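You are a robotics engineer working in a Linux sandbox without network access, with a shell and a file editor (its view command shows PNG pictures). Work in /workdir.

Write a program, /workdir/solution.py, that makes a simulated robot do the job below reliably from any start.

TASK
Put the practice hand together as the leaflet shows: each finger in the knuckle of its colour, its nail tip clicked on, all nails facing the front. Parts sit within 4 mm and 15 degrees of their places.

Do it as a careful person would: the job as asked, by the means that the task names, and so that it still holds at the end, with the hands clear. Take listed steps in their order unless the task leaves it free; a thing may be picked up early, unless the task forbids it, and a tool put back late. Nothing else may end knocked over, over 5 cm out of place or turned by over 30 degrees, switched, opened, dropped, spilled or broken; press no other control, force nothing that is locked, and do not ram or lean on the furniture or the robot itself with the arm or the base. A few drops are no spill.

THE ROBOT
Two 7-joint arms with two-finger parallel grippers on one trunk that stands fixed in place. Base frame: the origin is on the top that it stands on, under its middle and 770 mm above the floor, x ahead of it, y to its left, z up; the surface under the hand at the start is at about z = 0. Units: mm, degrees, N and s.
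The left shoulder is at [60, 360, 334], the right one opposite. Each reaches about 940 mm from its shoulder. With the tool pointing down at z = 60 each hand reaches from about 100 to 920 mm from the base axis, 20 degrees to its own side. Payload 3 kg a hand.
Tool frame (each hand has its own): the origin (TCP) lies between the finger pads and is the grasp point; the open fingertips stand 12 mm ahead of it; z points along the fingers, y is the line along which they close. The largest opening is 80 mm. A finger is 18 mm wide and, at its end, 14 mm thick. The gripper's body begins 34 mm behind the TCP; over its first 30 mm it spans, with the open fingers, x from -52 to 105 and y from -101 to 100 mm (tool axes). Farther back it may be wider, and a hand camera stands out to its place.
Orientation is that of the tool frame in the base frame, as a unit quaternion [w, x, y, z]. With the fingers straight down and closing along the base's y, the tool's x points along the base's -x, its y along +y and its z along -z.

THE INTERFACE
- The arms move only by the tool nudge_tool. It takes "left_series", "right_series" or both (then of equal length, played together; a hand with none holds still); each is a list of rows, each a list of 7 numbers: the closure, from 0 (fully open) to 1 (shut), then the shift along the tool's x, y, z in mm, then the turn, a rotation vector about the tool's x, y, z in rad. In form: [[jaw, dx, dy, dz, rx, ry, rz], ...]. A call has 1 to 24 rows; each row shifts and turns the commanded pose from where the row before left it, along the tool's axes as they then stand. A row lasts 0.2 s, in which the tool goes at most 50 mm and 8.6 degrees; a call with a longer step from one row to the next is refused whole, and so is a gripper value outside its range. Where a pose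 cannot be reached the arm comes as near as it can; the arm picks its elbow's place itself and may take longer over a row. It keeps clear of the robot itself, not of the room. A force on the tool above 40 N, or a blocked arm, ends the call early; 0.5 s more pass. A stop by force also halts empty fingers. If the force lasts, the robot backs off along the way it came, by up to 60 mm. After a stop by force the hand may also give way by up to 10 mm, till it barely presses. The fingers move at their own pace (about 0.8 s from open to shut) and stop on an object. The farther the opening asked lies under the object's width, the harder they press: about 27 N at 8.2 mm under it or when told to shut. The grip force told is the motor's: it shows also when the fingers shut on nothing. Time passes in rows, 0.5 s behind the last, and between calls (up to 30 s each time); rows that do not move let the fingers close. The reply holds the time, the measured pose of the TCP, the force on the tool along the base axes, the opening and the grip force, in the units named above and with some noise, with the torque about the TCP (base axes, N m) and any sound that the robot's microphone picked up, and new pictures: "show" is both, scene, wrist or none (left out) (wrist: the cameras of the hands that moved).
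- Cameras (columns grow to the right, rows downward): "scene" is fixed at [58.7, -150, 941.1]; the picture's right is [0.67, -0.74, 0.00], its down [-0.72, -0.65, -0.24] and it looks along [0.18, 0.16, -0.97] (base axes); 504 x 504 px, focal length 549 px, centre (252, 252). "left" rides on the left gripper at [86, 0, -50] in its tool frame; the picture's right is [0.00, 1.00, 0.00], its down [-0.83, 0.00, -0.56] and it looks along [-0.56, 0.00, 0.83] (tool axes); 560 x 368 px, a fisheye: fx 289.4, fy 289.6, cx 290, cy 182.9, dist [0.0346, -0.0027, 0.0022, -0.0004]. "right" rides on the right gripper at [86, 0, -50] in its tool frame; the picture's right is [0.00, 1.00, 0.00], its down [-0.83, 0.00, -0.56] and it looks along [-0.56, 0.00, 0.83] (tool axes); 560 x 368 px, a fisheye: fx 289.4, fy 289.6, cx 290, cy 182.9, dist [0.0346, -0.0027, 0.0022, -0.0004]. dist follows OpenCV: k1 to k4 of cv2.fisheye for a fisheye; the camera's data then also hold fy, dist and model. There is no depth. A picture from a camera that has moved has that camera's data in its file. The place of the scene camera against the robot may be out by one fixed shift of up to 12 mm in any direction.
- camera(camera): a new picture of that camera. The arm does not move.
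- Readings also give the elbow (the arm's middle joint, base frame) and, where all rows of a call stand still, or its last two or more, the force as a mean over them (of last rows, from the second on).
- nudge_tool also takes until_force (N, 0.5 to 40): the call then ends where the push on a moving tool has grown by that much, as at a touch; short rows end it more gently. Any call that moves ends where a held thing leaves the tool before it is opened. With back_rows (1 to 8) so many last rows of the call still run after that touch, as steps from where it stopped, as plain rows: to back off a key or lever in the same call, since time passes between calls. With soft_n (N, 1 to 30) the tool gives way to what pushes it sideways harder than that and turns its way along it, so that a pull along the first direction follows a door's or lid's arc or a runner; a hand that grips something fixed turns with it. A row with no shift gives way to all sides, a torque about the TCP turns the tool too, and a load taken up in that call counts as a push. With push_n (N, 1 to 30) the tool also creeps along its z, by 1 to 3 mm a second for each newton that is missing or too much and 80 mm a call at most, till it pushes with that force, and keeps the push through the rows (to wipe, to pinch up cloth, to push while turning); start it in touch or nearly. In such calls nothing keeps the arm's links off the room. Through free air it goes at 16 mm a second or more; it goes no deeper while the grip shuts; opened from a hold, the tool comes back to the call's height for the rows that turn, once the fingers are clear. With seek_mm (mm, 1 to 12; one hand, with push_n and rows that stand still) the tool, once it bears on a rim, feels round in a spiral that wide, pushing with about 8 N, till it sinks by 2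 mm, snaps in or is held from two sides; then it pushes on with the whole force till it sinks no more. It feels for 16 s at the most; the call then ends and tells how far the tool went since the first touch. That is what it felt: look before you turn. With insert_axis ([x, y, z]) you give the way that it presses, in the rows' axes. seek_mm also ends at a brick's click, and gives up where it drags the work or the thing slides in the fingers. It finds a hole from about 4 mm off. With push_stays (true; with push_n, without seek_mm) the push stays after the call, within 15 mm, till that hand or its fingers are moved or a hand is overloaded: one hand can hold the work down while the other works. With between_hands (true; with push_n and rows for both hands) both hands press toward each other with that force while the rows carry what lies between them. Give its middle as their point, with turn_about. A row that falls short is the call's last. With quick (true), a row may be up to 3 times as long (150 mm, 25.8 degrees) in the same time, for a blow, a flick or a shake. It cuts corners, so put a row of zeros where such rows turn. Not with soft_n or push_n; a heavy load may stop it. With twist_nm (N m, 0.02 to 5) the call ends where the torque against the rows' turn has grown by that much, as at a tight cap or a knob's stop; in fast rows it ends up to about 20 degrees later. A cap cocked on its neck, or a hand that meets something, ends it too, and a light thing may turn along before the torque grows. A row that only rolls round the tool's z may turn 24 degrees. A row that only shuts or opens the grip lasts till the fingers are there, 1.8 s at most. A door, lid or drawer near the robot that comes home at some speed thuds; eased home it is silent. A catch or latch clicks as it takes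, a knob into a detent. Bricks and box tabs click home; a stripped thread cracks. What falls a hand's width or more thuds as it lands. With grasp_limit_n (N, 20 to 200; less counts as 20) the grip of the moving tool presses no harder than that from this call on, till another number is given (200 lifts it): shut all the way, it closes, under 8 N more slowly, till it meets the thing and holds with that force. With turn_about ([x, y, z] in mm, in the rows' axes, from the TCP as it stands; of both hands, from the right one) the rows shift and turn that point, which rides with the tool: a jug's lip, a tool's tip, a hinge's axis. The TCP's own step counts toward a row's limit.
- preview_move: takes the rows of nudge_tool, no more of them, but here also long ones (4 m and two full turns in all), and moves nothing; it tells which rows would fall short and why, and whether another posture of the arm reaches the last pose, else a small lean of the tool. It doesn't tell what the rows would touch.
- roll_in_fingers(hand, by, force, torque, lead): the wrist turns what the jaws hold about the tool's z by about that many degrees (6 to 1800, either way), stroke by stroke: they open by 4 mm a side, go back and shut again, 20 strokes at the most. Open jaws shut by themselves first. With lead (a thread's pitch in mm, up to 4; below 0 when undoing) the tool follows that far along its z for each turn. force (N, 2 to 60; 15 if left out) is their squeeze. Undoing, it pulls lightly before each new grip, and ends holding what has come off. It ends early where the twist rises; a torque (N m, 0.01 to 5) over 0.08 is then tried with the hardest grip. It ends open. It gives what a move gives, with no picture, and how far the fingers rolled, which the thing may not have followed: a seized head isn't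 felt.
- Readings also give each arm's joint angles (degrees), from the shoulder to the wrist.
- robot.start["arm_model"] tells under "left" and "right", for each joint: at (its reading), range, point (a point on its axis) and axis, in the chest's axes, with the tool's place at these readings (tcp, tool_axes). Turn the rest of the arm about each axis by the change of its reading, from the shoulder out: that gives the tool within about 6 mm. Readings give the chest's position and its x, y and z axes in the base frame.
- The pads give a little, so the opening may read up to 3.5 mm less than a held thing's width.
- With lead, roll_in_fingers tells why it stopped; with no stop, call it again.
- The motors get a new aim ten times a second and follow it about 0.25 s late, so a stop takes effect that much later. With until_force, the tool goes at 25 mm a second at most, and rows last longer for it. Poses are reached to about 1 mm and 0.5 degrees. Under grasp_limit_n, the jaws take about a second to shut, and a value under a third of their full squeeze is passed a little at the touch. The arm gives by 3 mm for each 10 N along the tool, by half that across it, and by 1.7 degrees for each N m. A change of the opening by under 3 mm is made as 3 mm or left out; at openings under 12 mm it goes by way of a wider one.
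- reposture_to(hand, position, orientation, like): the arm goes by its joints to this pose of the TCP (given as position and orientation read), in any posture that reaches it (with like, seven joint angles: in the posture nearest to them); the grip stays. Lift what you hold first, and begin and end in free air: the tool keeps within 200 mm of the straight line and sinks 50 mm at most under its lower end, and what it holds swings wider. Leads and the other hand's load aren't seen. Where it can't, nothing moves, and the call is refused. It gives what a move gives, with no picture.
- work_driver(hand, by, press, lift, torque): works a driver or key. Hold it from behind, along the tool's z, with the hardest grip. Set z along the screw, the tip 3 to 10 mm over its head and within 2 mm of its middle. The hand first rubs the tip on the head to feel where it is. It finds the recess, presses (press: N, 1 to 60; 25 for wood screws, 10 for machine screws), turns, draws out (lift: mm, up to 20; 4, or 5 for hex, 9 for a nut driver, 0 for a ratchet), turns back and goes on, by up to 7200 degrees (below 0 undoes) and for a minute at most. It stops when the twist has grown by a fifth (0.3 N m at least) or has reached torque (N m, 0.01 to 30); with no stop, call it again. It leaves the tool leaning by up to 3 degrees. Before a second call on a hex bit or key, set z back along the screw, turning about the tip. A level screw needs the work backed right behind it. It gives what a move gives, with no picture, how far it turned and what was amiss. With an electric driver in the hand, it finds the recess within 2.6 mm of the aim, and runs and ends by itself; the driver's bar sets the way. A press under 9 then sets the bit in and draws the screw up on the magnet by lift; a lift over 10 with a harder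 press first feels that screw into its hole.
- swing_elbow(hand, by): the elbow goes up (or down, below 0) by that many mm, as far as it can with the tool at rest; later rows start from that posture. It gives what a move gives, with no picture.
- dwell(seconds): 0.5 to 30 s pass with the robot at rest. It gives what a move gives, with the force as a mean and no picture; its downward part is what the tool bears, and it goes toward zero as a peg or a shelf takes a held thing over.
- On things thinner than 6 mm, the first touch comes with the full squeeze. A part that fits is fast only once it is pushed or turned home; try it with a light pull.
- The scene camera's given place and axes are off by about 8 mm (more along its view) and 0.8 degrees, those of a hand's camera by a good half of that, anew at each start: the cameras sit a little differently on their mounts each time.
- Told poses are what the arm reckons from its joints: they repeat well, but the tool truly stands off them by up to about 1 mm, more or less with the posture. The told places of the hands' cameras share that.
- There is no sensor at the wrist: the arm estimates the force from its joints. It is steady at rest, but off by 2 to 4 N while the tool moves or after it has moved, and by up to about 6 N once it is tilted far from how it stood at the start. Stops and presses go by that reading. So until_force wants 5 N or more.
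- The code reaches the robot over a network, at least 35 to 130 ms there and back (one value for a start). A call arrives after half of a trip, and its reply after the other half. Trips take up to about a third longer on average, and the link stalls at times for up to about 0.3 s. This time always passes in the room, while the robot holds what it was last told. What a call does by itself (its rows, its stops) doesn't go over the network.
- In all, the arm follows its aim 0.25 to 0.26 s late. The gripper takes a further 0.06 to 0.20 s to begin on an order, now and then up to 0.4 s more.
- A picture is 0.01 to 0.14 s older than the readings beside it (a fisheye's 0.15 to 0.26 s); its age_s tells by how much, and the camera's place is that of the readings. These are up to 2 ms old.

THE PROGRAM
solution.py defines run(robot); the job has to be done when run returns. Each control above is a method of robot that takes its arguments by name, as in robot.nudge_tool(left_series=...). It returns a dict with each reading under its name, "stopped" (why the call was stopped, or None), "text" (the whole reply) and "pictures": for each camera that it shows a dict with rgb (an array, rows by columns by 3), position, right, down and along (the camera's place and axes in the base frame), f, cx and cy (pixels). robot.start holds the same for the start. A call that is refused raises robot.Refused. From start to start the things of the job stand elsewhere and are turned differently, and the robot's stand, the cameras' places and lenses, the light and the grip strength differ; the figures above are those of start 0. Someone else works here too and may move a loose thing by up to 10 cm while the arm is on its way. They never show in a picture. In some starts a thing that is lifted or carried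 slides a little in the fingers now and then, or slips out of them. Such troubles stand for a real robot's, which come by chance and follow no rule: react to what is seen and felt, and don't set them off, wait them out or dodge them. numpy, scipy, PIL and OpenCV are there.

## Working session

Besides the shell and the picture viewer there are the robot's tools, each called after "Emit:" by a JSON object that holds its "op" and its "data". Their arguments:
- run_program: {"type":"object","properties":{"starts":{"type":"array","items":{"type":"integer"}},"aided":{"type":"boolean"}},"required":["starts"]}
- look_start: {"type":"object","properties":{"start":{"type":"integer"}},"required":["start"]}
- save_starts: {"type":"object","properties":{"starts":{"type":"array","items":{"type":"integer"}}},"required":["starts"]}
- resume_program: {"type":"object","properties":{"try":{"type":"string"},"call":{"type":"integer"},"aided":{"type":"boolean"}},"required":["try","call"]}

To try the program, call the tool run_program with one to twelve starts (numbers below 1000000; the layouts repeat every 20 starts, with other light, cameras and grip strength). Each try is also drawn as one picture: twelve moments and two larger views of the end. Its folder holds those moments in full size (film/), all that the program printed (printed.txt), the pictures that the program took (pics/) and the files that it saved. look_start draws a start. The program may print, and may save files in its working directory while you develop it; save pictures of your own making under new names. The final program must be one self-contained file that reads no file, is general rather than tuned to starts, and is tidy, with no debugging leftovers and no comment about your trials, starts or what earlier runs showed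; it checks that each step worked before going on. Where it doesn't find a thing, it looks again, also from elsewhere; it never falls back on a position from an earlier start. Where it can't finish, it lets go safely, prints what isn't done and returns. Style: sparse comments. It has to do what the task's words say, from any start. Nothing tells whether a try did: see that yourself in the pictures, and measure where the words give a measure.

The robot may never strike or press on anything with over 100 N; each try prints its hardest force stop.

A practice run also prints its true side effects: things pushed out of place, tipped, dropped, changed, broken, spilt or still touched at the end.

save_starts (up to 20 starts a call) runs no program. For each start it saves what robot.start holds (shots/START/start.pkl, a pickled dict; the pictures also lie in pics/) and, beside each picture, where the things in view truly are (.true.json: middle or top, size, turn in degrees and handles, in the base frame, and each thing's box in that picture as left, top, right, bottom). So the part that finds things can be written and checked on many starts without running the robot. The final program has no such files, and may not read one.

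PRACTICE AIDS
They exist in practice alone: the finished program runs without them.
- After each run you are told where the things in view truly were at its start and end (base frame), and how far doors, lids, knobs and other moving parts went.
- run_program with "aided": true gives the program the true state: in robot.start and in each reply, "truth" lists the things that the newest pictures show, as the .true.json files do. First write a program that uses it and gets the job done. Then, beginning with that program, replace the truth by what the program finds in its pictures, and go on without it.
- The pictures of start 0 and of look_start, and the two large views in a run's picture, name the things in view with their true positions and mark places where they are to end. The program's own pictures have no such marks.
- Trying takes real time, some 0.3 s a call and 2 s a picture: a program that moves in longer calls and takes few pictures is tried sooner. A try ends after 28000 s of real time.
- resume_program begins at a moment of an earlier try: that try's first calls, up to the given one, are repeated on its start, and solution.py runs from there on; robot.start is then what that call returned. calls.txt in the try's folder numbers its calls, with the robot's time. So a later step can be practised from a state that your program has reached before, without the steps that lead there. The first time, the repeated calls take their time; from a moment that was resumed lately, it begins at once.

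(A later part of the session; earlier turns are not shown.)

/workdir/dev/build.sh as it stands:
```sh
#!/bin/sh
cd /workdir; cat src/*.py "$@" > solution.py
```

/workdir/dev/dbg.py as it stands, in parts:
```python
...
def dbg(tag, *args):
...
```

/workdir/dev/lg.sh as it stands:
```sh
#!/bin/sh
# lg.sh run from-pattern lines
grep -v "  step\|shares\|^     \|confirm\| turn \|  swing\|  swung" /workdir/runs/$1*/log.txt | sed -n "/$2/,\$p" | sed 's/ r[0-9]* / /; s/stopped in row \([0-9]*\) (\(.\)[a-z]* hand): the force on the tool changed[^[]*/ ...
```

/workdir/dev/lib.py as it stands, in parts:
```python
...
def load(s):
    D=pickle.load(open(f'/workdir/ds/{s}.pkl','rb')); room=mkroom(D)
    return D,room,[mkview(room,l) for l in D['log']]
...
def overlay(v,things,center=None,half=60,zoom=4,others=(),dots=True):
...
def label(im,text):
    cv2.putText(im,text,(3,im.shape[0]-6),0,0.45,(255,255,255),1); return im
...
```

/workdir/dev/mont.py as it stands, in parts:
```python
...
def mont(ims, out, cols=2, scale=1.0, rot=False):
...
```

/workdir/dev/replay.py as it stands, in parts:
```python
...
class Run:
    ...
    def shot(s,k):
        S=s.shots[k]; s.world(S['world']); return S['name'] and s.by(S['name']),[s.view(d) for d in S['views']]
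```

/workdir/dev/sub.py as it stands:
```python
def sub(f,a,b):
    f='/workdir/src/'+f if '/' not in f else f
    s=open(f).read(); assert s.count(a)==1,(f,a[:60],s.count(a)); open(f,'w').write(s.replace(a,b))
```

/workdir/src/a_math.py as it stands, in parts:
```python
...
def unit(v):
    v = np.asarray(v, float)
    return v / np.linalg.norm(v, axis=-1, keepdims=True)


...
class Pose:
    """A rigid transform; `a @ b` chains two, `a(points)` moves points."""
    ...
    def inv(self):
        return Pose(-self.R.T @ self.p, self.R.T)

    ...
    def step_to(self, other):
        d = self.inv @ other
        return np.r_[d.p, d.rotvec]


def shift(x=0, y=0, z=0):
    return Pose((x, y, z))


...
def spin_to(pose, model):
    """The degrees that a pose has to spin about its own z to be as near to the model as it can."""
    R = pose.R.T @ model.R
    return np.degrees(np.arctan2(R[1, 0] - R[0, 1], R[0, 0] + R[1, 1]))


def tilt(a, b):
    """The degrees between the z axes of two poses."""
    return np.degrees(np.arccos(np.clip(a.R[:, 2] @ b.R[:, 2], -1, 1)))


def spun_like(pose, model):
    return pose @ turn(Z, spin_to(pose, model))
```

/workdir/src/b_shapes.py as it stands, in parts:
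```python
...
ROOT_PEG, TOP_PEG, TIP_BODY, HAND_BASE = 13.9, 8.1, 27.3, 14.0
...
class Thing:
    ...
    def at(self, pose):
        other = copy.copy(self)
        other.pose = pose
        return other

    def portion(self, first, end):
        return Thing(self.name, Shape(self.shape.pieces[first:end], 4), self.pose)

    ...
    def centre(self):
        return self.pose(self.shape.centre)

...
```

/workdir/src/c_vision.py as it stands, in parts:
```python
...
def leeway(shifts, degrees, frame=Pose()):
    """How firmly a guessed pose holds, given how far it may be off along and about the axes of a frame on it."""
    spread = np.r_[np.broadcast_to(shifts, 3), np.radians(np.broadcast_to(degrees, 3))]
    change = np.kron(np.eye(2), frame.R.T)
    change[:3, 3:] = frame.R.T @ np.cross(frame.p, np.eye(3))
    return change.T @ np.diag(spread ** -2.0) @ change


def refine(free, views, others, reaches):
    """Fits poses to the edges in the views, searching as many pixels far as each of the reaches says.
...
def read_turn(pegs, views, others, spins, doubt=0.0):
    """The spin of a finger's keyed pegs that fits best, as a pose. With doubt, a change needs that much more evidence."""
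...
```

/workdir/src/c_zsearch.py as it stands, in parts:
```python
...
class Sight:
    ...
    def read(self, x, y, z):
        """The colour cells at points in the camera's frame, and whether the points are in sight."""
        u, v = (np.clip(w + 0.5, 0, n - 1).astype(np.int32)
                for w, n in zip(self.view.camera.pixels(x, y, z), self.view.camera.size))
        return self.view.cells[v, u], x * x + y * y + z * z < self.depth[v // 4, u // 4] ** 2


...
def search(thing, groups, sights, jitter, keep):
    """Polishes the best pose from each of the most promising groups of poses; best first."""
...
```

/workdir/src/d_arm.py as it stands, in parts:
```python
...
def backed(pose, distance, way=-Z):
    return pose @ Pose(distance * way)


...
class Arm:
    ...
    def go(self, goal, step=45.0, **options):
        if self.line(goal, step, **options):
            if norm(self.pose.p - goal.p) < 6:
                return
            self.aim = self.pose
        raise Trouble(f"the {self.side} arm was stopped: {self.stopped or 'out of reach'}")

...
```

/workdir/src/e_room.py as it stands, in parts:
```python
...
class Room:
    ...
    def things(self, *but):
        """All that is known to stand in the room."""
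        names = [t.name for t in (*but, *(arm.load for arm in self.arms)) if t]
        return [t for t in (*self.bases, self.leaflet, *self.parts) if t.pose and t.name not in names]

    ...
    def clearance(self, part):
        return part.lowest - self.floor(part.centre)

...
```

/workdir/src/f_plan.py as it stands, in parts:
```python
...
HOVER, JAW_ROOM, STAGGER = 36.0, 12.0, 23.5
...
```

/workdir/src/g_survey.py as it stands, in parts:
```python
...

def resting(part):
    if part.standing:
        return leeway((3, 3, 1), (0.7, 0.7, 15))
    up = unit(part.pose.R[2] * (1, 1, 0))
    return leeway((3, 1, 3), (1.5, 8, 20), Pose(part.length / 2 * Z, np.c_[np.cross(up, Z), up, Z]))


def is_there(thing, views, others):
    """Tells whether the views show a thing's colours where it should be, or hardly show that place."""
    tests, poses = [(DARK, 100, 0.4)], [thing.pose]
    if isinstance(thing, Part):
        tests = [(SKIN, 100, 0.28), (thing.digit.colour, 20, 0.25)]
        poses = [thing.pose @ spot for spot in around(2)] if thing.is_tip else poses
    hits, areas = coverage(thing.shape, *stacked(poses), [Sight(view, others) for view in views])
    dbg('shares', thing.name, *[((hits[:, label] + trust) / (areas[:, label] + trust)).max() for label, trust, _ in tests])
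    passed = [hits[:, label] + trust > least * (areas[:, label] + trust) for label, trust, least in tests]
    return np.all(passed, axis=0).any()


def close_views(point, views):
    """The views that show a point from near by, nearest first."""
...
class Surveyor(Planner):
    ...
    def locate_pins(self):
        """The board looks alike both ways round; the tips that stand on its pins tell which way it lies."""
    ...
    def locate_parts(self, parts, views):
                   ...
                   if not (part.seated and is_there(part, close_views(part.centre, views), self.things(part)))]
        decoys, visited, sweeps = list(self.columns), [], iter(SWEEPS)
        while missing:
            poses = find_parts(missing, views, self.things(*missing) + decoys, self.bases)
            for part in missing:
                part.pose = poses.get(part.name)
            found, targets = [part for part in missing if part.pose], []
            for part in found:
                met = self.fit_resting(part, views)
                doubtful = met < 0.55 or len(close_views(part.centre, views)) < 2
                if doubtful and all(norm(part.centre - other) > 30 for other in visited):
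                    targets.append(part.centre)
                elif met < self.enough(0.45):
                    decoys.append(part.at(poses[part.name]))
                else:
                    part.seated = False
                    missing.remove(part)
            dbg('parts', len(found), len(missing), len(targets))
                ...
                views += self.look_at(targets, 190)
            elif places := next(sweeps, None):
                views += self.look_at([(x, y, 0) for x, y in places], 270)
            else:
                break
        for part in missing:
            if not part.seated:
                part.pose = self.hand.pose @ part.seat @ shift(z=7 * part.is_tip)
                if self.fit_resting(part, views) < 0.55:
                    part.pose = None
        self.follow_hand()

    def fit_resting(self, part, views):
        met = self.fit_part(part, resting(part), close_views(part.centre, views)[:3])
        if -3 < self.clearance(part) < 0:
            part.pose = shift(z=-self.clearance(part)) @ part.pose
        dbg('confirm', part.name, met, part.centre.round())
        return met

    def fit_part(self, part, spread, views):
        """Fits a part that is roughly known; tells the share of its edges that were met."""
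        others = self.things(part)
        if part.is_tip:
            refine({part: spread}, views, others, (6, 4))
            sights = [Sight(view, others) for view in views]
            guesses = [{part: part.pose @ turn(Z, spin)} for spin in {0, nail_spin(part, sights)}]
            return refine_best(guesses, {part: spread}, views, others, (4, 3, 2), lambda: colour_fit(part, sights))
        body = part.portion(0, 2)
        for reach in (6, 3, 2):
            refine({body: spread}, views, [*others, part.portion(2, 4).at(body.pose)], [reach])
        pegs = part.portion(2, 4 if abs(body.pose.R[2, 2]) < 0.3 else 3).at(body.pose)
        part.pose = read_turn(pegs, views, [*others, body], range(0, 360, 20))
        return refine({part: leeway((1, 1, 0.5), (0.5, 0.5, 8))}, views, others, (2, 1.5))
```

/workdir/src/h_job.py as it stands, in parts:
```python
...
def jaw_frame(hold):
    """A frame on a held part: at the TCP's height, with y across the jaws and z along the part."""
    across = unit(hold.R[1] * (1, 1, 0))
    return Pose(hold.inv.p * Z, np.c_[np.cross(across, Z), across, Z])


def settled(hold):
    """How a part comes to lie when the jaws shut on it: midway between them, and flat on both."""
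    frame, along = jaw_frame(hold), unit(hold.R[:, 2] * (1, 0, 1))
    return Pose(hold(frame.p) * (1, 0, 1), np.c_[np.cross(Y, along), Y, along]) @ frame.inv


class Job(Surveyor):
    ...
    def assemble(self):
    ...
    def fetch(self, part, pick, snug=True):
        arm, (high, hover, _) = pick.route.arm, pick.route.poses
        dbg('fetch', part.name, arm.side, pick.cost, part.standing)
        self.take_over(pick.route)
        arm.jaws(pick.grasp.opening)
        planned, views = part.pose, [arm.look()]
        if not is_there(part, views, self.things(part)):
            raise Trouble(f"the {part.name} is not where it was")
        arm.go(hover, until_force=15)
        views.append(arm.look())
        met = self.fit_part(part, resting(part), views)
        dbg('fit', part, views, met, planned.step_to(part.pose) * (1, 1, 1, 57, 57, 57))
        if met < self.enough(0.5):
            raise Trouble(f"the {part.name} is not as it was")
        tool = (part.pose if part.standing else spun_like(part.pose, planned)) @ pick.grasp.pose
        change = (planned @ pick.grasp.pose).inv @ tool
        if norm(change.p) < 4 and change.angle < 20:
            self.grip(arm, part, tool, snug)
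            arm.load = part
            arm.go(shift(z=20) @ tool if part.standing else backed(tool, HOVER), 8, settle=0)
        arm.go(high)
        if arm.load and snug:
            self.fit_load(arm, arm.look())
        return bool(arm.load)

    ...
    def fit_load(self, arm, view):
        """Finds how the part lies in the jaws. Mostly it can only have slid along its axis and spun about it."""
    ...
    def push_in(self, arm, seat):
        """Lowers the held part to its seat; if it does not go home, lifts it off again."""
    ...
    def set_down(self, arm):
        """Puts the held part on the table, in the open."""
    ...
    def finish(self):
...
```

View /workdir/v/a.png

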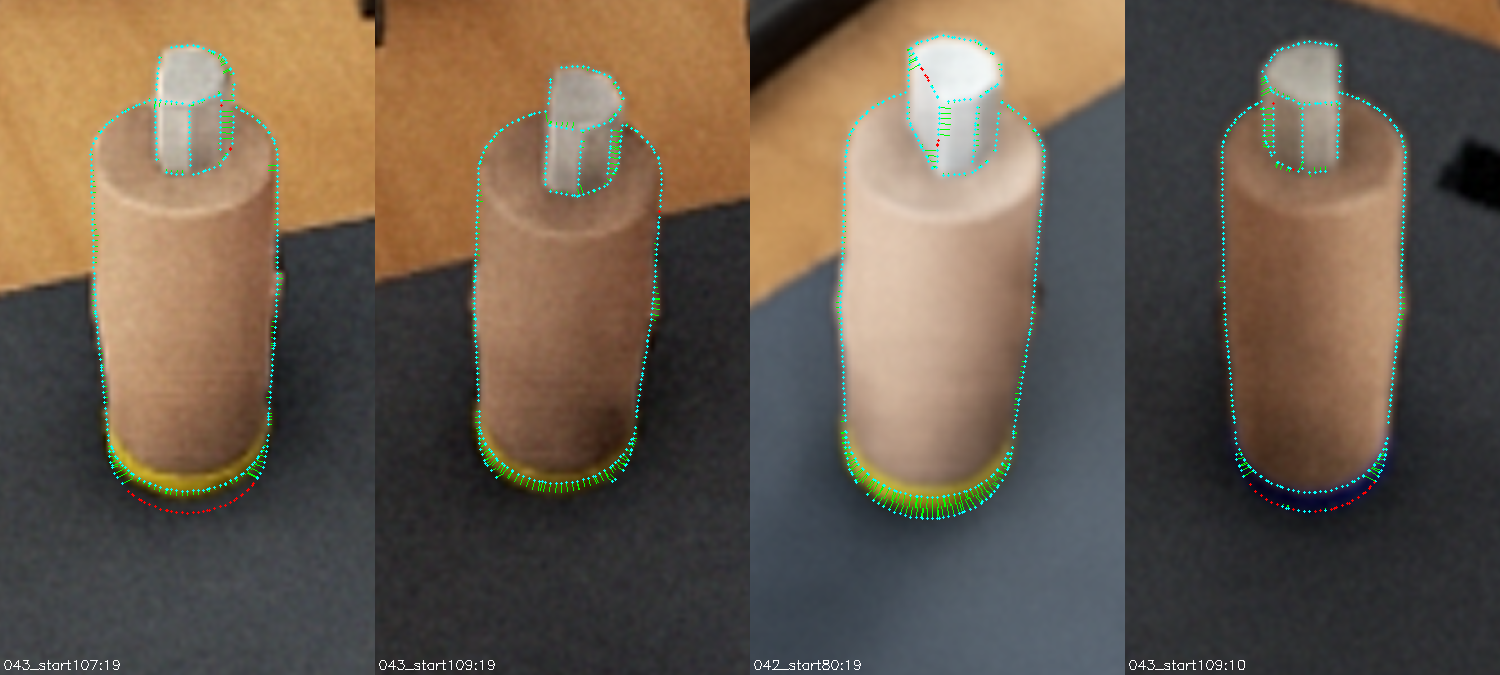

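```bash
cd /workdir/dev; cat > t118.py <<'EOF'
from replay import *
import collections
R=collections.defaultdict(list)
def noring(p):
    sh=copy.copy(p.shape); sh.pieces=list(sh.pieces); sh.pieces[1]=copy.copy(sh.pieces[1]); sh.pieces[1].exact=False
    return Thing(p.name,sh,p.pose)
for d in sorted(sum([glob.glob('/workdir/runs/%s*'%n) for n in sys.argv[1:]],[])):
    n=d.split('/')[-1]; r=Run(n); j=r.job
    for k,S in enumerate(r.shots[:-1]):
        if S['tag']=='fit' and S['name'].endswith('finger') and r.shots[k+1]['tag']=='load':
            p,views=r.shot(k); rec=p.pose
            if any(a.load for a in j.arms) or not p.standing or rec.p[2]<18: continue
            others=j.things(p); new={'A':rec}
            up=Pose(rec.p*(1,1,0)+20.4*Z,spun_like(Pose(),rec).R)
            top=rec((0,0,p.length))
            up.p[:2]=top[:2]
            for nm,lw,t in (('B',leeway((3,3,1),(0.7,0.7,15)),noring(p)),('C',leeway((3,3,0.2),(0.3,0.3,15)),noring(p)),('D',leeway((3,3,0.1),(0.15,0.15,15)),p.at(rec))):
                t.pose=up; t.told=up; refine({t:lw},views,others,(4,3,2,1.5)); new[nm]=t.pose
            p,(v,)=r.shot(k+1); arm=v.arm; h0=arm.hold
            for nm,pose in new.items():
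                arm.hold=arm.first_hold=h=settled(h0@rec.inv@pose); fr=jaw_frame(h)
                p.pose=v.pose@h; lw=leeway((0.25,0.3,3),(0.3,0.5,10),fr)
                refine({p:lw},[v],j.things(),(6,3,2)); met=refine({p:lw},[v],j.things(),(2,1.5))
                dd=(h@fr).step_to(v.pose.inv@p.pose@fr); foot=(v.pose.inv@p.pose)((0,0,-ROOT_PEG))
                if nm=='A': f0=foot
                R[p.name,nm].append((pose.p[2],(h.p-h0.p)[0],dd[2],np.degrees(dd[4])*np.sign(fr.R[:,1]@h.R[1]),met,(foot-f0)[0]))
for k,v in sorted(R.items()): print(k,len(v),'mean',np.mean(v,0).round(2),'sd',np.std(v,0).round(2))
EOF
(python3 t118.py 043 > /tmp/a.txt 2>&1 & python3 t118.py 042 038 > /tmp/b.txt 2>&1; wait); echo 'z, dx0, load dz, load tilt, met, foot dx vs A'; cat /tmp/a.txt /tmp/b.txt | cut -c1-150
```

```text
z, dx0, load dz, load tilt, met, foot dx vs A
('index finger', 'A') 12 mean [20.94  0.   -0.1  -0.67  0.71  0.  ] sd [0.56 0.   0.77 0.56 0.08 0.  ]
('index finger', 'B') 12 mean [20.49 -1.16 -0.11 -0.12  0.76 -0.72] sd [0.3  0.88 0.71 0.24 0.04 0.98]
('index finger', 'C') 12 mean [20.41 -1.31 -0.06 -0.01  0.76 -0.75] sd [0.02 1.1  0.72 0.23 0.03 1.03]
('index finger', 'D') 12 mean [20.4  -1.47 -0.12  0.09  0.77 -0.79] sd [0.01 1.1  0.76 0.23 0.03 1.03]
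('little finger', 'A') 12 mean [20.92 -0.   -0.07 -0.06  0.72  0.  ] sd [0.3  0.   0.24 0.22 0.05 0.  ]
('little finger', 'B') 12 mean [20.76  0.15  0.04 -0.29  0.73  0.08] sd [0.18 0.21 0.27 0.23 0.06 0.18]
('little finger', 'C') 12 mean [20.43 -0.2   0.13 -0.17  0.74 -0.13] sd [0.01 0.31 0.23 0.24 0.06 0.2 ]
('little finger', 'D') 12 mean [20.41 -0.22  0.14 -0.15  0.74 -0.13] sd [0.01 0.25 0.24 0.22 0.06 0.18]
('middle finger', 'A') 12 mean [20.58 -0.   -0.07 -0.04  0.75  0.  ] sd [0.33 0.   0.24 0.24 0.03 0.  ]
('middle finger', 'B') 12 mean [20.54  0.3  -0.04 -0.3   0.75  0.03] sd [0.24 0.13 0.22 0.23 0.03 0.03]
('middle finger', 'C') 12 mean [20.41  0.1   0.02 -0.17  0.76 -0.02] sd [0.03 0.31 0.25 0.29 0.03 0.08]
('middle finger', 'D') 12 mean [20.4  -0.01  0.   -0.1   0.76 -0.03] sd [0.01 0.23 0.28 0.26 0.03 0.07]
('ring finger', 'A') 12 mean [20.66  0.   -0.01 -0.07  0.74  0.  ] sd [0.41 0.   0.25 0.19 0.05 0.  ]
('ring finger', 'B') 12 mean [20.63  0.18 -0.   -0.24  0.74  0.04] sd [0.27 0.16 0.21 0.2  0.04 0.05]
('ring finger', 'C') 12 mean [20.42 -0.09  0.1  -0.09  0.75 -0.03] sd [0.02 0.39 0.21 0.25 0.04 0.1 ]
('ring finger', 'D') 12 mean [20.4  -0.11  0.11 -0.07  0.75 -0.04] sd [0.01 0.32 0.22 0.22 0.04 0.08]
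('thumb finger', 'A') 2 mean [20.07 -0.    0.26 -0.29  0.72  0.  ] sd [0.4  0.   0.24 0.04 0.03 0.  ]
('thumb finger', 'B') 2 mean [20.33  0.59  0.21 -0.55  0.7   0.43] sd [0.2  0.22 0.12 0.07 0.04 0.17]
('thumb finger', 'C') 2 mean [20.39  0.63  0.2  -0.52  0.7   0.48] sd [0.02 0.41 0.07 0.1  0.02 0.32]
('thumb finger', 'D') 2 mean [20.39  0.31  0.01 -0.44  0.72  0.24] sd [0.   0.28 0.04 0.11 0.03 0.19]
('index finger', 'A') 16 mean [20.95  0.   -0.1  -0.82  0.69  0.  ] sd [0.4  0.   0.54 0.83 0.11 0.  ]
('index finger', 'B') 16 mean [20.46 -1.5  -0.06 -0.33  0.77 -1.22] sd [0.15 0.78 0.27 0.17 0.04 1.5 ]
('index finger', 'C') 16 mean [20.41 -1.65 -0.04 -0.2   0.77 -1.24] sd [0.01 0.87 0.26 0.15 0.03 1.53]
('index finger', 'D') 16 mean [20.4  -1.8  -0.08 -0.09  0.77 -1.27] sd [0.   0.88 0.27 0.16 0.04 1.53]
('little finger', 'A') 16 mean [20.84 -0.   -0.16 -0.04  0.74  0.  ] sd [0.29 0.   0.18 0.14 0.04 0.  ]
('little finger', 'B') 16 mean [20.73  0.23 -0.1  -0.36  0.74  0.07] sd [0.23 0.12 0.17 0.13 0.04 0.07]
('little finger', 'C') 16 mean [20.43 -0.1   0.02 -0.19  0.75 -0.06] sd [0.02 0.29 0.17 0.17 0.03 0.12]
('little finger', 'D') 16 mean [20.41 -0.14  0.02 -0.16  0.75 -0.08] sd [0.01 0.22 0.19 0.13 0.03 0.1 ]
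('middle finger', 'A') 16 mean [20.37  0.   -0.03 -0.09  0.77  0.  ] sd [0.35 0.   0.24 0.16 0.03 0.  ]
('middle finger', 'B') 16 mean [20.39  0.28 -0.01 -0.32  0.77  0.05] sd [0.25 0.1  0.18 0.16 0.04 0.06]
('middle finger', 'C') 16 mean [20.4   0.2  -0.05 -0.27  0.77  0.02] sd [0.03 0.23 0.15 0.11 0.03 0.05]
('middle finger', 'D') 16 mean [20.4   0.1  -0.07 -0.19  0.77  0.01] sd [0.01 0.2  0.16 0.1  0.03 0.05]
('ring finger', 'A') 16 mean [20.48 -0.   -0.   -0.15  0.75  0.  ] sd [0.36 0.   0.25 0.13 0.04 0.  ]
('ring finger', 'B') 16 mean [20.56  0.26 -0.01 -0.34  0.74  0.07] sd [0.25 0.12 0.25 0.15 0.04 0.07]
('ring finger', 'C') 16 mean [20.42  0.07  0.03 -0.25  0.75  0.01] sd [0.03 0.3  0.24 0.17 0.03 0.11]
('ring finger', 'D') 16 mean [20.4   0.01  0.03 -0.2   0.75 -0.01] sd [0.01 0.24 0.22 0.16 0.04 0.09]
('thumb finger', 'A') 7 mean [20.15 -0.    0.1   0.01  0.72  0.  ] sd [0.29 0.   0.19 0.12 0.02 0.  ]
('thumb finger', 'B') 7 mean [20.37  0.47  0.08 -0.33  0.7   0.26] sd [0.26 0.2  0.28 0.16 0.03 0.18]
('thumb finger', 'C') 7 mean [20.39  0.43  0.04 -0.27  0.7   0.21] sd [0.02 0.28 0.29 0.19 0.03 0.18]
('thumb finger', 'D') 7 mean [20.39  0.24 -0.06 -0.18  0.71  0.11] sd [0.01 0.22 0.28 0.14 0.02 0.18]
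```

```bash
cd /workdir/dev; cat > /tmp/p.py <<'EOF'
from sub import sub
s=open('/workdir/src/g_survey.py').read()
a=s.index("def resting(part):"); b=s.index("def is_there(")
s=s[:a]+s[b:]
open('/workdir/src/g_survey.py','w').write(s)
sub('g_survey.py','''    def fit_resting(self, part, views):
        met = self.fit_part(part, resting(part), close_views(part.centre, views)[:3])
        if -3 < self.clearance(part) < 0:
''','''    def fit_resting(self, part, views):
        """Fits a part that stands upright, leans or lies."""
        floor = self.floor(part.centre) + 0.4
        foot = min((floor, floor + ROOT_PEG * (not part.is_tip)), key=lambda z: abs(z - part.pose.p[2]))
        if tilt(part.pose, Pose()) < 5 and abs(foot - part.pose.p[2]) < 4:
            part.pose = spun_like(shift(*part.centre[:2], foot), part.pose)
            return self.fit_part(part, leeway((3, 3, 0.1), (0.15, 0.15, 15)), views)
        if part.standing:
            return self.fit_part(part, leeway((3, 3, 1), (0.7, 0.7, 15)), views)
        up = unit(part.pose.R[2] * (1, 1, 0))
        middle = Pose(part.length / 2 * Z, np.c_[np.cross(up, Z), up, Z])
        return self.fit_part(part, leeway((3, 1, 3), (1.5, 8, 20), middle), views)

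    def confirm(self, part, views):
        met = self.fit_resting(part, close_views(part.centre, views)[:3])
        if -3 < self.clearance(part) < 0 and not part.standing:
''')
sub('g_survey.py',"met = self.fit_resting(part, views)\n                doubtful","met = self.confirm(part, views)\n                doubtful")
sub('g_survey.py',"if self.fit_resting(part, views) < 0.55:","if self.confirm(part, views) < 0.55:")
sub('g_survey.py',"refine({part: leeway((1, 1, 0.5), (0.5, 0.5, 8))}, views","refine({part: spread + leeway((1, 1, 0.5), (0.5, 0.5, 8))}, views")
sub('h_job.py',"self.fit_part(part, resting(part), views)","self.fit_resting(part, views)")
EOF
PYTHONPATH=. python3 /tmp/p.py
cat > t119.py <<'EOF'
from replay import *
import collections
R=collections.defaultdict(list)
for d in sorted(sum([glob.glob('/workdir/runs/%s*'%n) for n in sys.argv[1:]],[])):
    n=d.split('/')[-1]; r=Run(n); j=r.job
    for k,S in enumerate(r.shots[:-1]):
        if S['tag']=='fit' and r.shots[k+1]['tag']=='load':
            p,views=r.shot(k); rec=p.pose
            if any(a.load for a in j.arms) or not p.standing: continue
            m=j.fit_resting(p,views); new={'A':rec,'N':p.pose}
            p,(v,)=r.shot(k+1); arm=v.arm; h0=arm.hold
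            for nm,pose in new.items():
                arm.hold=arm.first_hold=h=settled(h0@rec.inv@pose); fr=jaw_frame(h)
                p.pose=v.pose@h; lw=leeway((0.25,0.3,3),(0.3,0.5,10),fr)
                refine({p:lw},[v],j.things(),(6,3,2)); met=refine({p:lw},[v],j.things(),(2,1.5))
                dd=(h@fr).step_to(v.pose.inv@p.pose@fr); foot=(v.pose.inv@p.pose)((0,0,0 if p.is_tip else -ROOT_PEG))
                if nm=='A': f0=foot
                R[p.name,nm].append((pose.p[2]-j.floor(pose.p)-(ROOT_PEG if 5<pose.p[2]-j.floor(pose.p) else 0),(h.p-h0.p)[0],dd[2],np.degrees(dd[4])*np.sign(fr.R[:,1]@h.R[1]),met,(foot-f0)[0],abs(spin_to(pose,rec))))
for k,v in sorted(R.items()): print(k,len(v),'mean',np.mean(v,0).round(2),'sd',np.std(v,0).round(2))
EOF
(python3 t119.py 043 > /tmp/a.txt 2>&1 & python3 t119.py 042 038 > /tmp/b.txt 2>&1; wait); echo 'z, dx0, load dz, load tilt, met, foot dx vs A, spin'; cat /tmp/a.txt /tmp/b.txt | cut -c1-150
```

```text
z, dx0, load dz, load tilt, met, foot dx vs A, spin
('index finger', 'A') 12 mean [ 0.94  0.   -0.1  -0.67  0.71  0.    0.  ] sd [0.56 0.   0.77 0.56 0.08 0.   0.  ]
('index finger', 'N') 12 mean [ 0.41 -0.8   0.17 -0.21  0.71 -0.47 19.83] sd [ 0.01  1.17  0.98  0.44  0.13  0.67 43.14]
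('index nail tip', 'A') 10 mean [0.43 0.   0.37 0.1  0.74 0.   0.  ] sd [0.34 0.   0.18 0.12 0.06 0.   0.  ]
('index nail tip', 'N') 10 mean [0.4  0.03 0.38 0.09 0.75 0.02 0.13] sd [0.01 0.26 0.22 0.12 0.04 0.21 0.06]
('little finger', 'A') 12 mean [ 0.92 -0.   -0.07 -0.06  0.72  0.    0.  ] sd [0.3  0.   0.24 0.22 0.05 0.   0.  ]
('little finger', 'N') 12 mean [ 0.42 -0.22  0.14 -0.15  0.74 -0.13  0.69] sd [0.02 0.24 0.24 0.22 0.06 0.16 0.65]
('little nail tip', 'A') 9 mean [ 0.39 -0.    0.22  0.11  0.77  0.    0.  ] sd [0.29 0.   0.27 0.11 0.04 0.   0.  ]
('little nail tip', 'N') 9 mean [0.39 0.11 0.21 0.02 0.77 0.06 0.42] sd [0.01 0.27 0.26 0.11 0.04 0.23 0.19]
('middle finger', 'A') 12 mean [ 0.58 -0.   -0.07 -0.04  0.75  0.    0.  ] sd [0.33 0.   0.24 0.24 0.03 0.   0.  ]
('middle finger', 'N') 12 mean [ 0.4  -0.03  0.01 -0.08  0.76 -0.03  0.95] sd [0.03 0.21 0.28 0.25 0.04 0.06 2.24]
('middle nail tip', 'A') 7 mean [ 0.29 -0.    0.17  0.1   0.75  0.    0.  ] sd [0.28 0.   0.16 0.15 0.11 0.   0.  ]
('middle nail tip', 'N') 7 mean [0.39 0.15 0.12 0.02 0.75 0.1  0.36] sd [0.01 0.25 0.14 0.13 0.11 0.18 0.32]
('ring finger', 'A') 12 mean [ 0.66  0.   -0.01 -0.07  0.74  0.    0.  ] sd [0.41 0.   0.25 0.19 0.05 0.   0.  ]
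('ring finger', 'N') 12 mean [ 0.41 -0.12  0.11 -0.06  0.75 -0.04  0.47] sd [0.03 0.28 0.21 0.2  0.04 0.07 0.72]
('ring nail tip', 'A') 9 mean [ 0.41 -0.    0.12  0.09  0.73  0.    0.  ] sd [0.42 0.   0.38 0.18 0.09 0.   0.  ]
('ring nail tip', 'N') 9 mean [0.4  0.06 0.15 0.05 0.73 0.04 0.27] sd [0.01 0.41 0.33 0.14 0.08 0.36 0.2 ]
('thumb finger', 'A') 7 mean [ 0.23 -0.    0.23  0.02  0.71  0.    0.  ] sd [0.34 0.   0.24 0.25 0.03 0.   0.  ]
('thumb finger', 'N') 7 mean [ 0.38  0.21  0.13 -0.09  0.72  0.19  0.67] sd [0.02 0.24 0.18 0.26 0.04 0.19 0.48]
('thumb nail tip', 'A') 8 mean [ 0.57  0.   -0.05 -0.03  0.74  0.    0.  ] sd [0.2  0.   0.15 0.07 0.04 0.   0.  ]
('thumb nail tip', 'N') 8 mean [ 0.41 -0.1   0.05  0.    0.74 -0.07  0.15] sd [0.01 0.15 0.12 0.05 0.04 0.11 0.1 ]
('index finger', 'A') 16 mean [ 0.95  0.   -0.1  -0.82  0.69  0.    0.  ] sd [0.4  0.   0.54 0.83 0.11 0.   0.  ]
('index finger', 'N') 16 mean [ 0.41 -0.87  0.68 -0.48  0.73 -0.76  1.26] sd [0.01 1.05 0.99 0.49 0.07 1.26 1.37]
('index nail tip', 'A') 11 mean [0.28 0.   0.59 0.15 0.74 0.   0.  ] sd [0.28 0.   0.35 0.13 0.06 0.   0.  ]
('index nail tip', 'N') 11 mean [0.39 0.13 0.55 0.11 0.74 0.09 0.11] sd [0.01 0.25 0.33 0.11 0.07 0.19 0.05]
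('little finger', 'A') 16 mean [ 0.84 -0.   -0.16 -0.04  0.74  0.    0.  ] sd [0.29 0.   0.18 0.14 0.04 0.   0.  ]
('little finger', 'N') 16 mean [ 0.41 -0.14  0.02 -0.16  0.75 -0.08  0.84] sd [0.03 0.2  0.18 0.13 0.04 0.09 2.33]
('little nail tip', 'A') 10 mean [ 0.45 -0.    0.38  0.2   0.78  0.    0.  ] sd [0.23 0.   0.23 0.05 0.03 0.   0.  ]
('little nail tip', 'N') 10 mean [0.4  0.08 0.41 0.14 0.78 0.04 0.38] sd [0.01 0.19 0.17 0.08 0.03 0.14 0.21]
('middle finger', 'A') 16 mean [ 0.37  0.   -0.03 -0.09  0.77  0.    0.  ] sd [0.35 0.   0.24 0.16 0.03 0.   0.  ]
('middle finger', 'N') 16 mean [ 0.38  0.06 -0.05 -0.16  0.77 -0.    0.47] sd [0.03 0.17 0.15 0.11 0.03 0.05 0.81]
('middle nail tip', 'A') 9 mean [ 0.5  -0.    0.25  0.1   0.76  0.    0.  ] sd [0.42 0.   0.29 0.15 0.03 0.   0.  ]
('middle nail tip', 'N') 9 mean [0.4  0.07 0.32 0.04 0.77 0.04 0.53] sd [0.02 0.35 0.2  0.12 0.03 0.24 0.3 ]
('ring finger', 'A') 16 mean [ 0.48 -0.   -0.   -0.15  0.75  0.    0.  ] sd [0.36 0.   0.25 0.13 0.04 0.   0.  ]
('ring finger', 'N') 16 mean [ 0.39 -0.01  0.03 -0.19  0.76 -0.01  0.33] sd [0.04 0.21 0.22 0.14 0.03 0.08 0.39]
('ring nail tip', 'A') 11 mean [ 0.44 -0.    0.23  0.07  0.78  0.    0.  ] sd [0.23 0.   0.2  0.13 0.03 0.   0.  ]
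('ring nail tip', 'N') 11 mean [0.4  0.06 0.27 0.01 0.78 0.02 0.29] sd [0.01 0.22 0.15 0.13 0.03 0.16 0.34]
('thumb finger', 'A') 9 mean [0.24 0.   0.17 0.04 0.72 0.   0.  ] sd [0.43 0.   0.37 0.13 0.02 0.   0.  ]
('thumb finger', 'N') 9 mean [ 0.38  0.2   0.05 -0.11  0.71  0.14  1.07] sd [0.03 0.3  0.36 0.16 0.03 0.19 0.83]
('thumb nail tip', 'A') 9 mean [0.41 0.   0.37 0.03 0.76 0.   0.  ] sd [0.36 0.   0.43 0.21 0.06 0.   0.  ]
('thumb nail tip', 'N') 9 mean [ 0.4   0.04  0.42 -0.01  0.75  0.03  0.31] sd [0.01 0.31 0.39 0.18 0.07 0.21 0.14]
```

```bash
cd /workdir/dev; cat > /tmp/p.py <<'EOF'
from sub import sub
s=open('/workdir/src/g_survey.py').read()
a=s.index("        body = part.portion(0, 2)"); b=s.index("        part.pose = read_turn(pegs")
s=s[:a]+'''        slant = tilt(part.pose, Pose())
        pieces = 1 if slant < 5 else 2  # an upright finger's ring lies in shade
        body, rest = part.portion(0, pieces), part.portion(pieces, 4)
        for reach in (6, 3, 2):
            refine({body: spread}, views, [*others, rest.at(body.pose)], [reach])
        pegs = part.portion(2, 4 if slant > 72 else 3).at(body.pose)
'''+s[b:]
open('/workdir/src/g_survey.py','w').write(s)
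sub('g_survey.py',"shift(*part.centre[:2], foot)","shift(*part.pose(part.length * Z)[:2], foot)")
EOF
PYTHONPATH=. python3 /tmp/p.py
(python3 t119.py 043 > /tmp/a.txt 2>&1 & python3 t119.py 042 038 > /tmp/b.txt 2>&1; wait); echo 'z, dx0, load dz, load tilt, met, foot dx vs A, spin'; cat /tmp/a.txt /tmp/b.txt | grep "finger', 'N" | cut -c1-150
```

```text
z, dx0, load dz, load tilt, met, foot dx vs A, spin
('index finger', 'N') 12 mean [ 0.41 -1.44 -0.13  0.07  0.77 -0.79  1.87] sd [0.02 1.09 0.75 0.22 0.03 1.03 3.4 ]
('little finger', 'N') 12 mean [ 0.43 -0.21  0.13 -0.15  0.74 -0.12  0.57] sd [0.01 0.25 0.24 0.23 0.06 0.17 0.63]
('middle finger', 'N') 12 mean [ 0.41  0.01 -0.01 -0.12  0.75 -0.03  1.04] sd [0.02 0.23 0.28 0.26 0.03 0.06 2.43]
('ring finger', 'N') 12 mean [ 0.42 -0.1   0.1  -0.08  0.75 -0.04  0.28] sd [0.02 0.31 0.22 0.22 0.04 0.07 0.26]
('thumb finger', 'N') 7 mean [ 0.4   0.24  0.12 -0.11  0.72  0.22  0.7 ] sd [0.01 0.25 0.19 0.26 0.04 0.2  0.56]
('index finger', 'N') 16 mean [ 0.4  -1.78 -0.08 -0.11  0.77 -1.27  0.9 ] sd [0.01 0.88 0.27 0.16 0.04 1.53 1.12]
('little finger', 'N') 16 mean [ 0.43 -0.13  0.01 -0.17  0.75 -0.07  0.88] sd [0.02 0.22 0.19 0.14 0.03 0.1  2.3 ]
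('middle finger', 'N') 16 mean [ 0.4   0.11 -0.07 -0.2   0.77  0.01  0.33] sd [0.03 0.19 0.15 0.11 0.03 0.05 0.27]
('ring finger', 'N') 16 mean [ 0.41  0.03  0.02 -0.22  0.75 -0.01  0.3 ] sd [0.03 0.24 0.23 0.15 0.04 0.08 0.35]
('thumb finger', 'N') 9 mean [ 0.4   0.23  0.04 -0.13  0.71  0.16  1.66] sd [0.03 0.3  0.36 0.16 0.03 0.19 2.21]
```

```bash
cd /workdir/dev; sh lg.sh 043_start107 'fetch index f' 16 150; cat > t120.py <<'EOF'
from replay import *
r=Run('043_start107'); j=r.job; ims=[]
p,views=r.shot(19); rec=p.pose; j.fit_resting(p,views); new=p.pose
ims.append(label(overlay(views[-1],[p],p.centre,75,3.3,j.things(p)),'19 new'))
h=None
for k in (20,21,23,25):
    p,(v,)=r.shot(k); arm=v.arm
    if h is None: f=h=settled(arm.hold@rec.inv@new)
    old=p.pose; arm.hold=h; arm.first_hold=f; j.fit_load(arm,v); h=arm.hold; f=arm.first_hold
    print(k,(v.pose.inv@old)((0,0,-ROOT_PEG)),h((0,0,-ROOT_PEG)),h.p)
    if k!=23: ims.append(label(overlay(v,[p],p.centre,75,3.3,j.things(p)),'%d new'%k))
mont([im[:,70:-70] for im in ims],'/workdir/v/a.png',4)
EOF
DBG=load python3 t120.py
```

```text
c148 t227 fetch index finger right 0.07 True
c156 t244 fit#19 index finger 0.63 [-2.31 0.76 1.06 0.53 1.86 -1.8 ]
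c160 t250 grip -0.70 [ 0.13 0.01 -0.09] [1.5 0.7 1.5]
c164 t254 load#20 index finger 0.70 [ 0.19 0.22 1.09 0.18 -0.86 -0.17]
c167 t257 load#21 index finger 0.64 [ 0.16 0.25 1.35 0.24 -0.63 0.08]
c167 t257 base#22 practice hand 0.78 [ 0.14 -0.19 -0. -0. -0. -0.09]
c167 t257 socket 0.88 [0.1 0.26 0. ]
c170 t262 load#23 index finger 0.66 [ 0.09 0.26 1.59 0.18 -0.38 0.01]
c170 t262 base#24 practice hand 0.75 [ 0.01 0.12 -0. -0. -0. -0.04]
c170 t262 socket 0.84 [-0.05 0.32 -0. ]
c173 t264 load#25 index finger 0.67 [-0. 0.17 2. 0.33 -0.06 0.26]
c173 t264 base#26 practice hand 0.74 [-0.01 0.02 -0. -0. -0. -0.05]
c173 t264 socket 0.80 [-0.01 0.29 -0. ]
c177 t269 down 16.70 [-0.17 -0.25 16.7 0.12 0.12 0.16] [-0.4 0.8 1.6] False
c179 t278 !nudge_tool stopped in row 2 (right hand): it sank and bears again, or is held from two sides; the commanded pose is now the measured one []
c179 t278 down 2.92 [-3.44 0.14 2.86 0.25 -0.79 0.24] [3.1 3.2 0.3] True
    load 0.7828369301439712 [ 0.08  0.26 -0.11  0.19 -0.05  0.05]
20 [-0.86  0.4  53.71] [-2.95  0.44 55.55] [-2.51  0.4  41.65]
    load 0.77487232881606 [ 0.1   0.24 -0.09  0.24 -0.12  0.2 ]
21 [-0.59  0.48 53.46] [-3.04  0.48 55.52] [-2.58  0.42 41.63]
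    load 0.7652844593643973 [ 0.08  0.28 -0.02  0.16  0.01  0.04]
23 [-0.28  0.43 53.22] [-2.9   0.43 55.46] [-2.47  0.39 41.56]
    load 0.7644649803235931 [ 0.08  0.2  -0.01  0.23 -0.07 -0.34]
25 [ 0.12  0.48 52.81] [-2.97  0.43 55.44] [-2.52  0.37 41.55]
```

View /workdir/v/a.png

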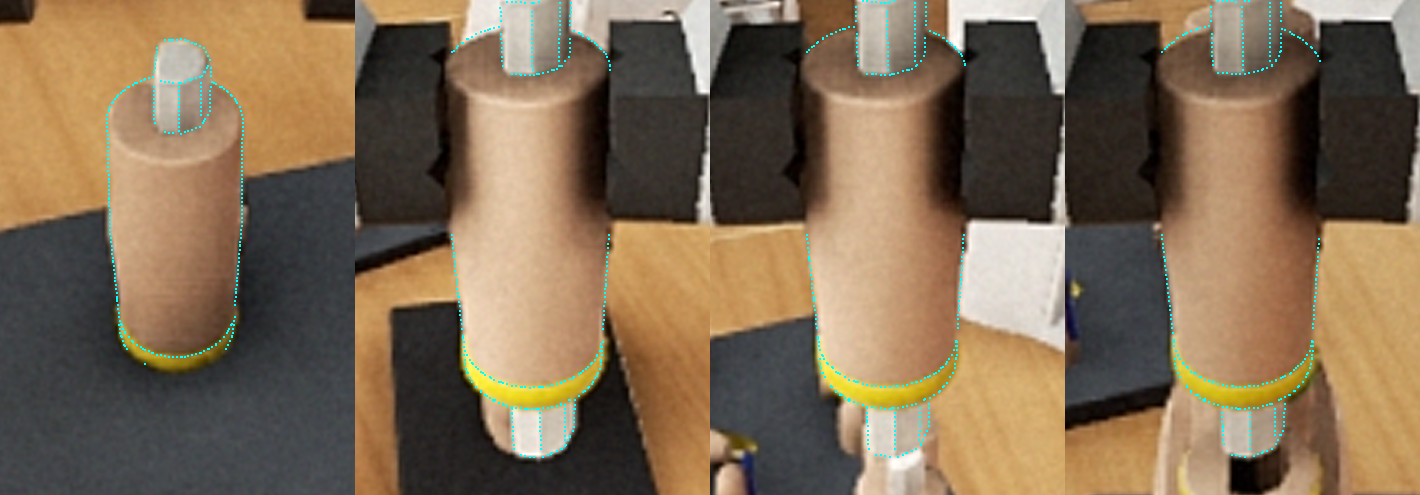

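```bash
cd /workdir/dev; cat > t121.py <<'EOF'
import glob,re,sys,numpy as np,collections
np.set_printoptions(suppress=True,precision=2,linewidth=200)
R=collections.defaultdict(list)
def vec(s): return [np.array(list(map(float,x.split()))) for x in re.findall(r'\[([^\]]*)\]',s)]
for d in sorted(sum([glob.glob('/workdir/runs/%s*'%n) for n in sys.argv[1:]],[])):
    L=open(d+'/log.txt').read().split('\n'); first=False; ho=False
    for l in L:
        m=re.match(r'c(\d+) t(\d+) r\d+ +(\S+) ?(.*)',l)
        if not m: continue
        tag=m[3].split('#')[0]; rest=m[4]
        if tag=='fetch': first=True; ho=False
        if tag=='handover': ho=True
        if tag=='load':
            name=re.match(r'(\w+ (finger|nail tip))',rest)[1]; lm=float(re.search(r' (\d\.\d\d) ',rest)[1]); lv=vec(rest)[0]
        if tag=='down' and first:
            first=False; v=vec(rest)[0]; s=float(rest.split()[0])
            R[name,ho].append((lm,lv[2],s>3,s if s<3 else np.nan,v[0],v[1]))
print('load met, dz, miss, short, x, y')
for k,v in sorted(R.items(),key=lambda x:(x[0][0][-3:],x[0])): print('%-18s'%k[0],int(k[1]),'%2d'%len(v),np.nanmean(v,0),np.nanstd(v,0)[[0,1,3,4,5]])
EOF
python3 t121.py 033 034 038 042 043
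```

```text
load met, dz, miss, short, x, y
index finger       0 48 [ 0.73  0.12  0.06  0.42 -0.38 -0.08] [0.06 0.77 0.82 0.64 0.65]
little finger      0 47 [ 0.73 -0.14  0.04  0.24  0.11 -0.  ] [0.05 0.28 0.48 0.61 0.74]
little finger      1  1 [ 0.74 -0.39  0.    0.41  0.17 -0.1 ] [0. 0. 0. 0. 0.]
middle finger      0 48 [ 0.75 -0.15  0.04  0.01  0.19  0.06] [0.04 0.85 0.24 0.38 0.29]
ring finger        0 48 [ 0.73  0.01  0.02  0.18  0.02 -0.03] [0.04 0.29 0.42 0.44 0.52]
thumb finger       0 27 [ 0.71  0.07  0.04  0.35  0.23 -0.2 ] [0.05 0.37 0.95 1.02 1.12]
thumb finger       1 22 [0.68 0.03 0.09 0.19 0.54 0.3 ] [0.05 0.36 1.86 1.96 1.27]
index nail tip     0 37 [ 0.74  0.34  0.03 -0.76  0.52 -0.45] [0.06 0.24 0.39 0.52 0.63]
index nail tip     1 11 [ 0.68  0.2   0.   -0.45  0.11 -0.16] [0.07 0.51 0.49 0.67 0.47]
little nail tip    0 33 [ 0.79  0.26  0.   -0.84  0.52 -0.17] [0.04 0.23 0.34 0.26 0.4 ]
little nail tip    1 15 [ 0.72  0.35  0.13 -0.21  0.25 -0.1 ] [0.05 0.45 0.72 0.57 0.54]
middle nail tip    0 28 [ 0.75  0.18  0.04 -0.77  0.36 -0.07] [0.06 0.32 0.52 0.57 0.75]
middle nail tip    1 20 [ 0.72  0.39  0.   -0.56  0.27  0.06] [0.07 0.41 0.87 0.71 0.49]
ring nail tip      0 35 [ 0.76  0.19  0.   -0.85  0.46 -0.08] [0.07 0.24 0.34 0.37 0.51]
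ring nail tip      1 12 [ 0.74  0.3   0.   -0.07  0.19 -0.24] [0.09 0.41 0.95 1.07 0.35]
thumb nail tip     0 30 [ 0.74  0.26  0.03 -0.46 -0.01 -0.59] [0.06 0.43 0.41 0.42 0.45]
thumb nail tip     1 17 [ 0.68  0.16  0.   -0.26 -0.19 -0.18] [0.07 0.47 0.54 0.24 0.23]
```

```bash
cd /workdir/dev; cat e30.py; sed -n 288,302p ../runs/043_start108/calls.txt | cut -c1-110
```

```text
FROM = ('038_start64', 96)
def SETUP(job):
    job.surveyed = False; job.locate_pins(); job.setbacks = 1
    job.work = lambda: (job.assemble(), job.finish())
288 498.7 s nudge_tool
289 498.8 s camera
290 500.6 s nudge_tool
291 501.4 s nudge_tool
292 501.5 s camera
293 502.9 s nudge_tool
294 503.7 s nudge_tool
295 504.6 s nudge_tool
296 505.9 s nudge_tool
297 507.0 s nudge_tool
298 524.0 s nudge_tool
299 524.7 s nudge_tool
300 524.8 s camera
301 527.2 s nudge_tool
302 528.0 s nudge_tool
```

```bash
cd /workdir/dev; cat > e32.py <<'EOF'
FROM = ('043_start108', 47)
def SETUP(job):
    job.surveyed = True; job.locate_pins()
    arm = [a for a in job.arms if a.load][0]
    def work():
        first = arm.hold
        home = job.push_in(arm, job.hand.pose @ arm.load.seat @ shift(0.3, 0.9))
        dbg('pushed', home, tilt(first, arm.hold))
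        if not home and tilt(first, arm.hold) > 10:
            arm.go(backed(arm.aim, HOVER), 12)
            job.set_down(arm)
        job.tips = []
        job.inspect = lambda: False
        job.assemble(); job.finish()
    job.work = work
EOF
sh build.sh dev/dbg.py dev/e32.py
```

```text
(no output)
```

Emit:
{"op": "resume_program", "data": {"try": "043_start108", "call": 292}}

```text
start 108: the program ran to its end; ended at 1199 s after 346 calls; force stops 0; side effects: none; picture: runs/044_start108/film.png
truly, at the start (base frame, mm): practice hand middle [271.0, -33.0, 66.0], turned -93.0 degrees; practice thumb middle [212.0, 362.0, 10.0], turned 180.0 degrees; practice index finger middle [341.0, 171.0, 40.0], turned -105.0 degrees; practice middle finger middle [269.0, 249.0, 45.0], turned -77.0 degrees; practice ring finger middle [336.0, 226.0, 42.0], turned -60.0 degrees; practice little finger middle [274.0, 193.0, 34.0], turned -95.0 degrees; red nail tip middle [228.0, -207.0, 21.0], turned -153.0 degrees; yellow nail tip middle [301.0, -235.0, 31.0], turned -86.0 degrees; green nail tip middle [234.0, -257.0, 31.0], turned -74.0 degrees; blue nail tip middle [301.0, -196.0, 20.0], turned 20.0 degrees; purple nail tip middle [282.0, -280.0, 20.0], turned -28.0 degrees; practice hand leaflet middle [621.0, -55.0, 133.0], turned -89.0 degrees; nail tip board middle [272.0, -232.0, 9.0], turned -96.0 degrees
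truly, at the end (base frame, mm): practice hand middle [275.0, -40.0, 66.0], turned -95.0 degrees; practice thumb middle [280.0, 29.0, 98.0], turned -95.0 degrees; practice index finger middle [278.0, -2.0, 147.0], turned -94.0 degrees; practice middle finger middle [276.0, -29.0, 156.0], turned -94.0 degrees; practice ring finger middle [274.0, -56.0, 150.0], turned -95.0 degrees; practice little finger middle [272.0, -82.0, 133.0], turned -95.0 degrees; red nail tip middle [228.0, -207.0, 21.0], turned -153.0 degrees; yellow nail tip middle [301.0, -235.0, 31.0], turned -86.0 degrees; green nail tip middle [234.0, -257.0, 31.0], turned -74.0 degrees; blue nail tip middle [301.0, -196.0, 20.0], turned 20.0 degrees; purple nail tip middle [282.0, -280.0, 20.0], turned -28.0 degrees
the thumb finger slipped out
the thumb finger slipped out
not in place: middle nail tip, ring nail tip, index nail tip, little nail tip, thumb nail tip
```

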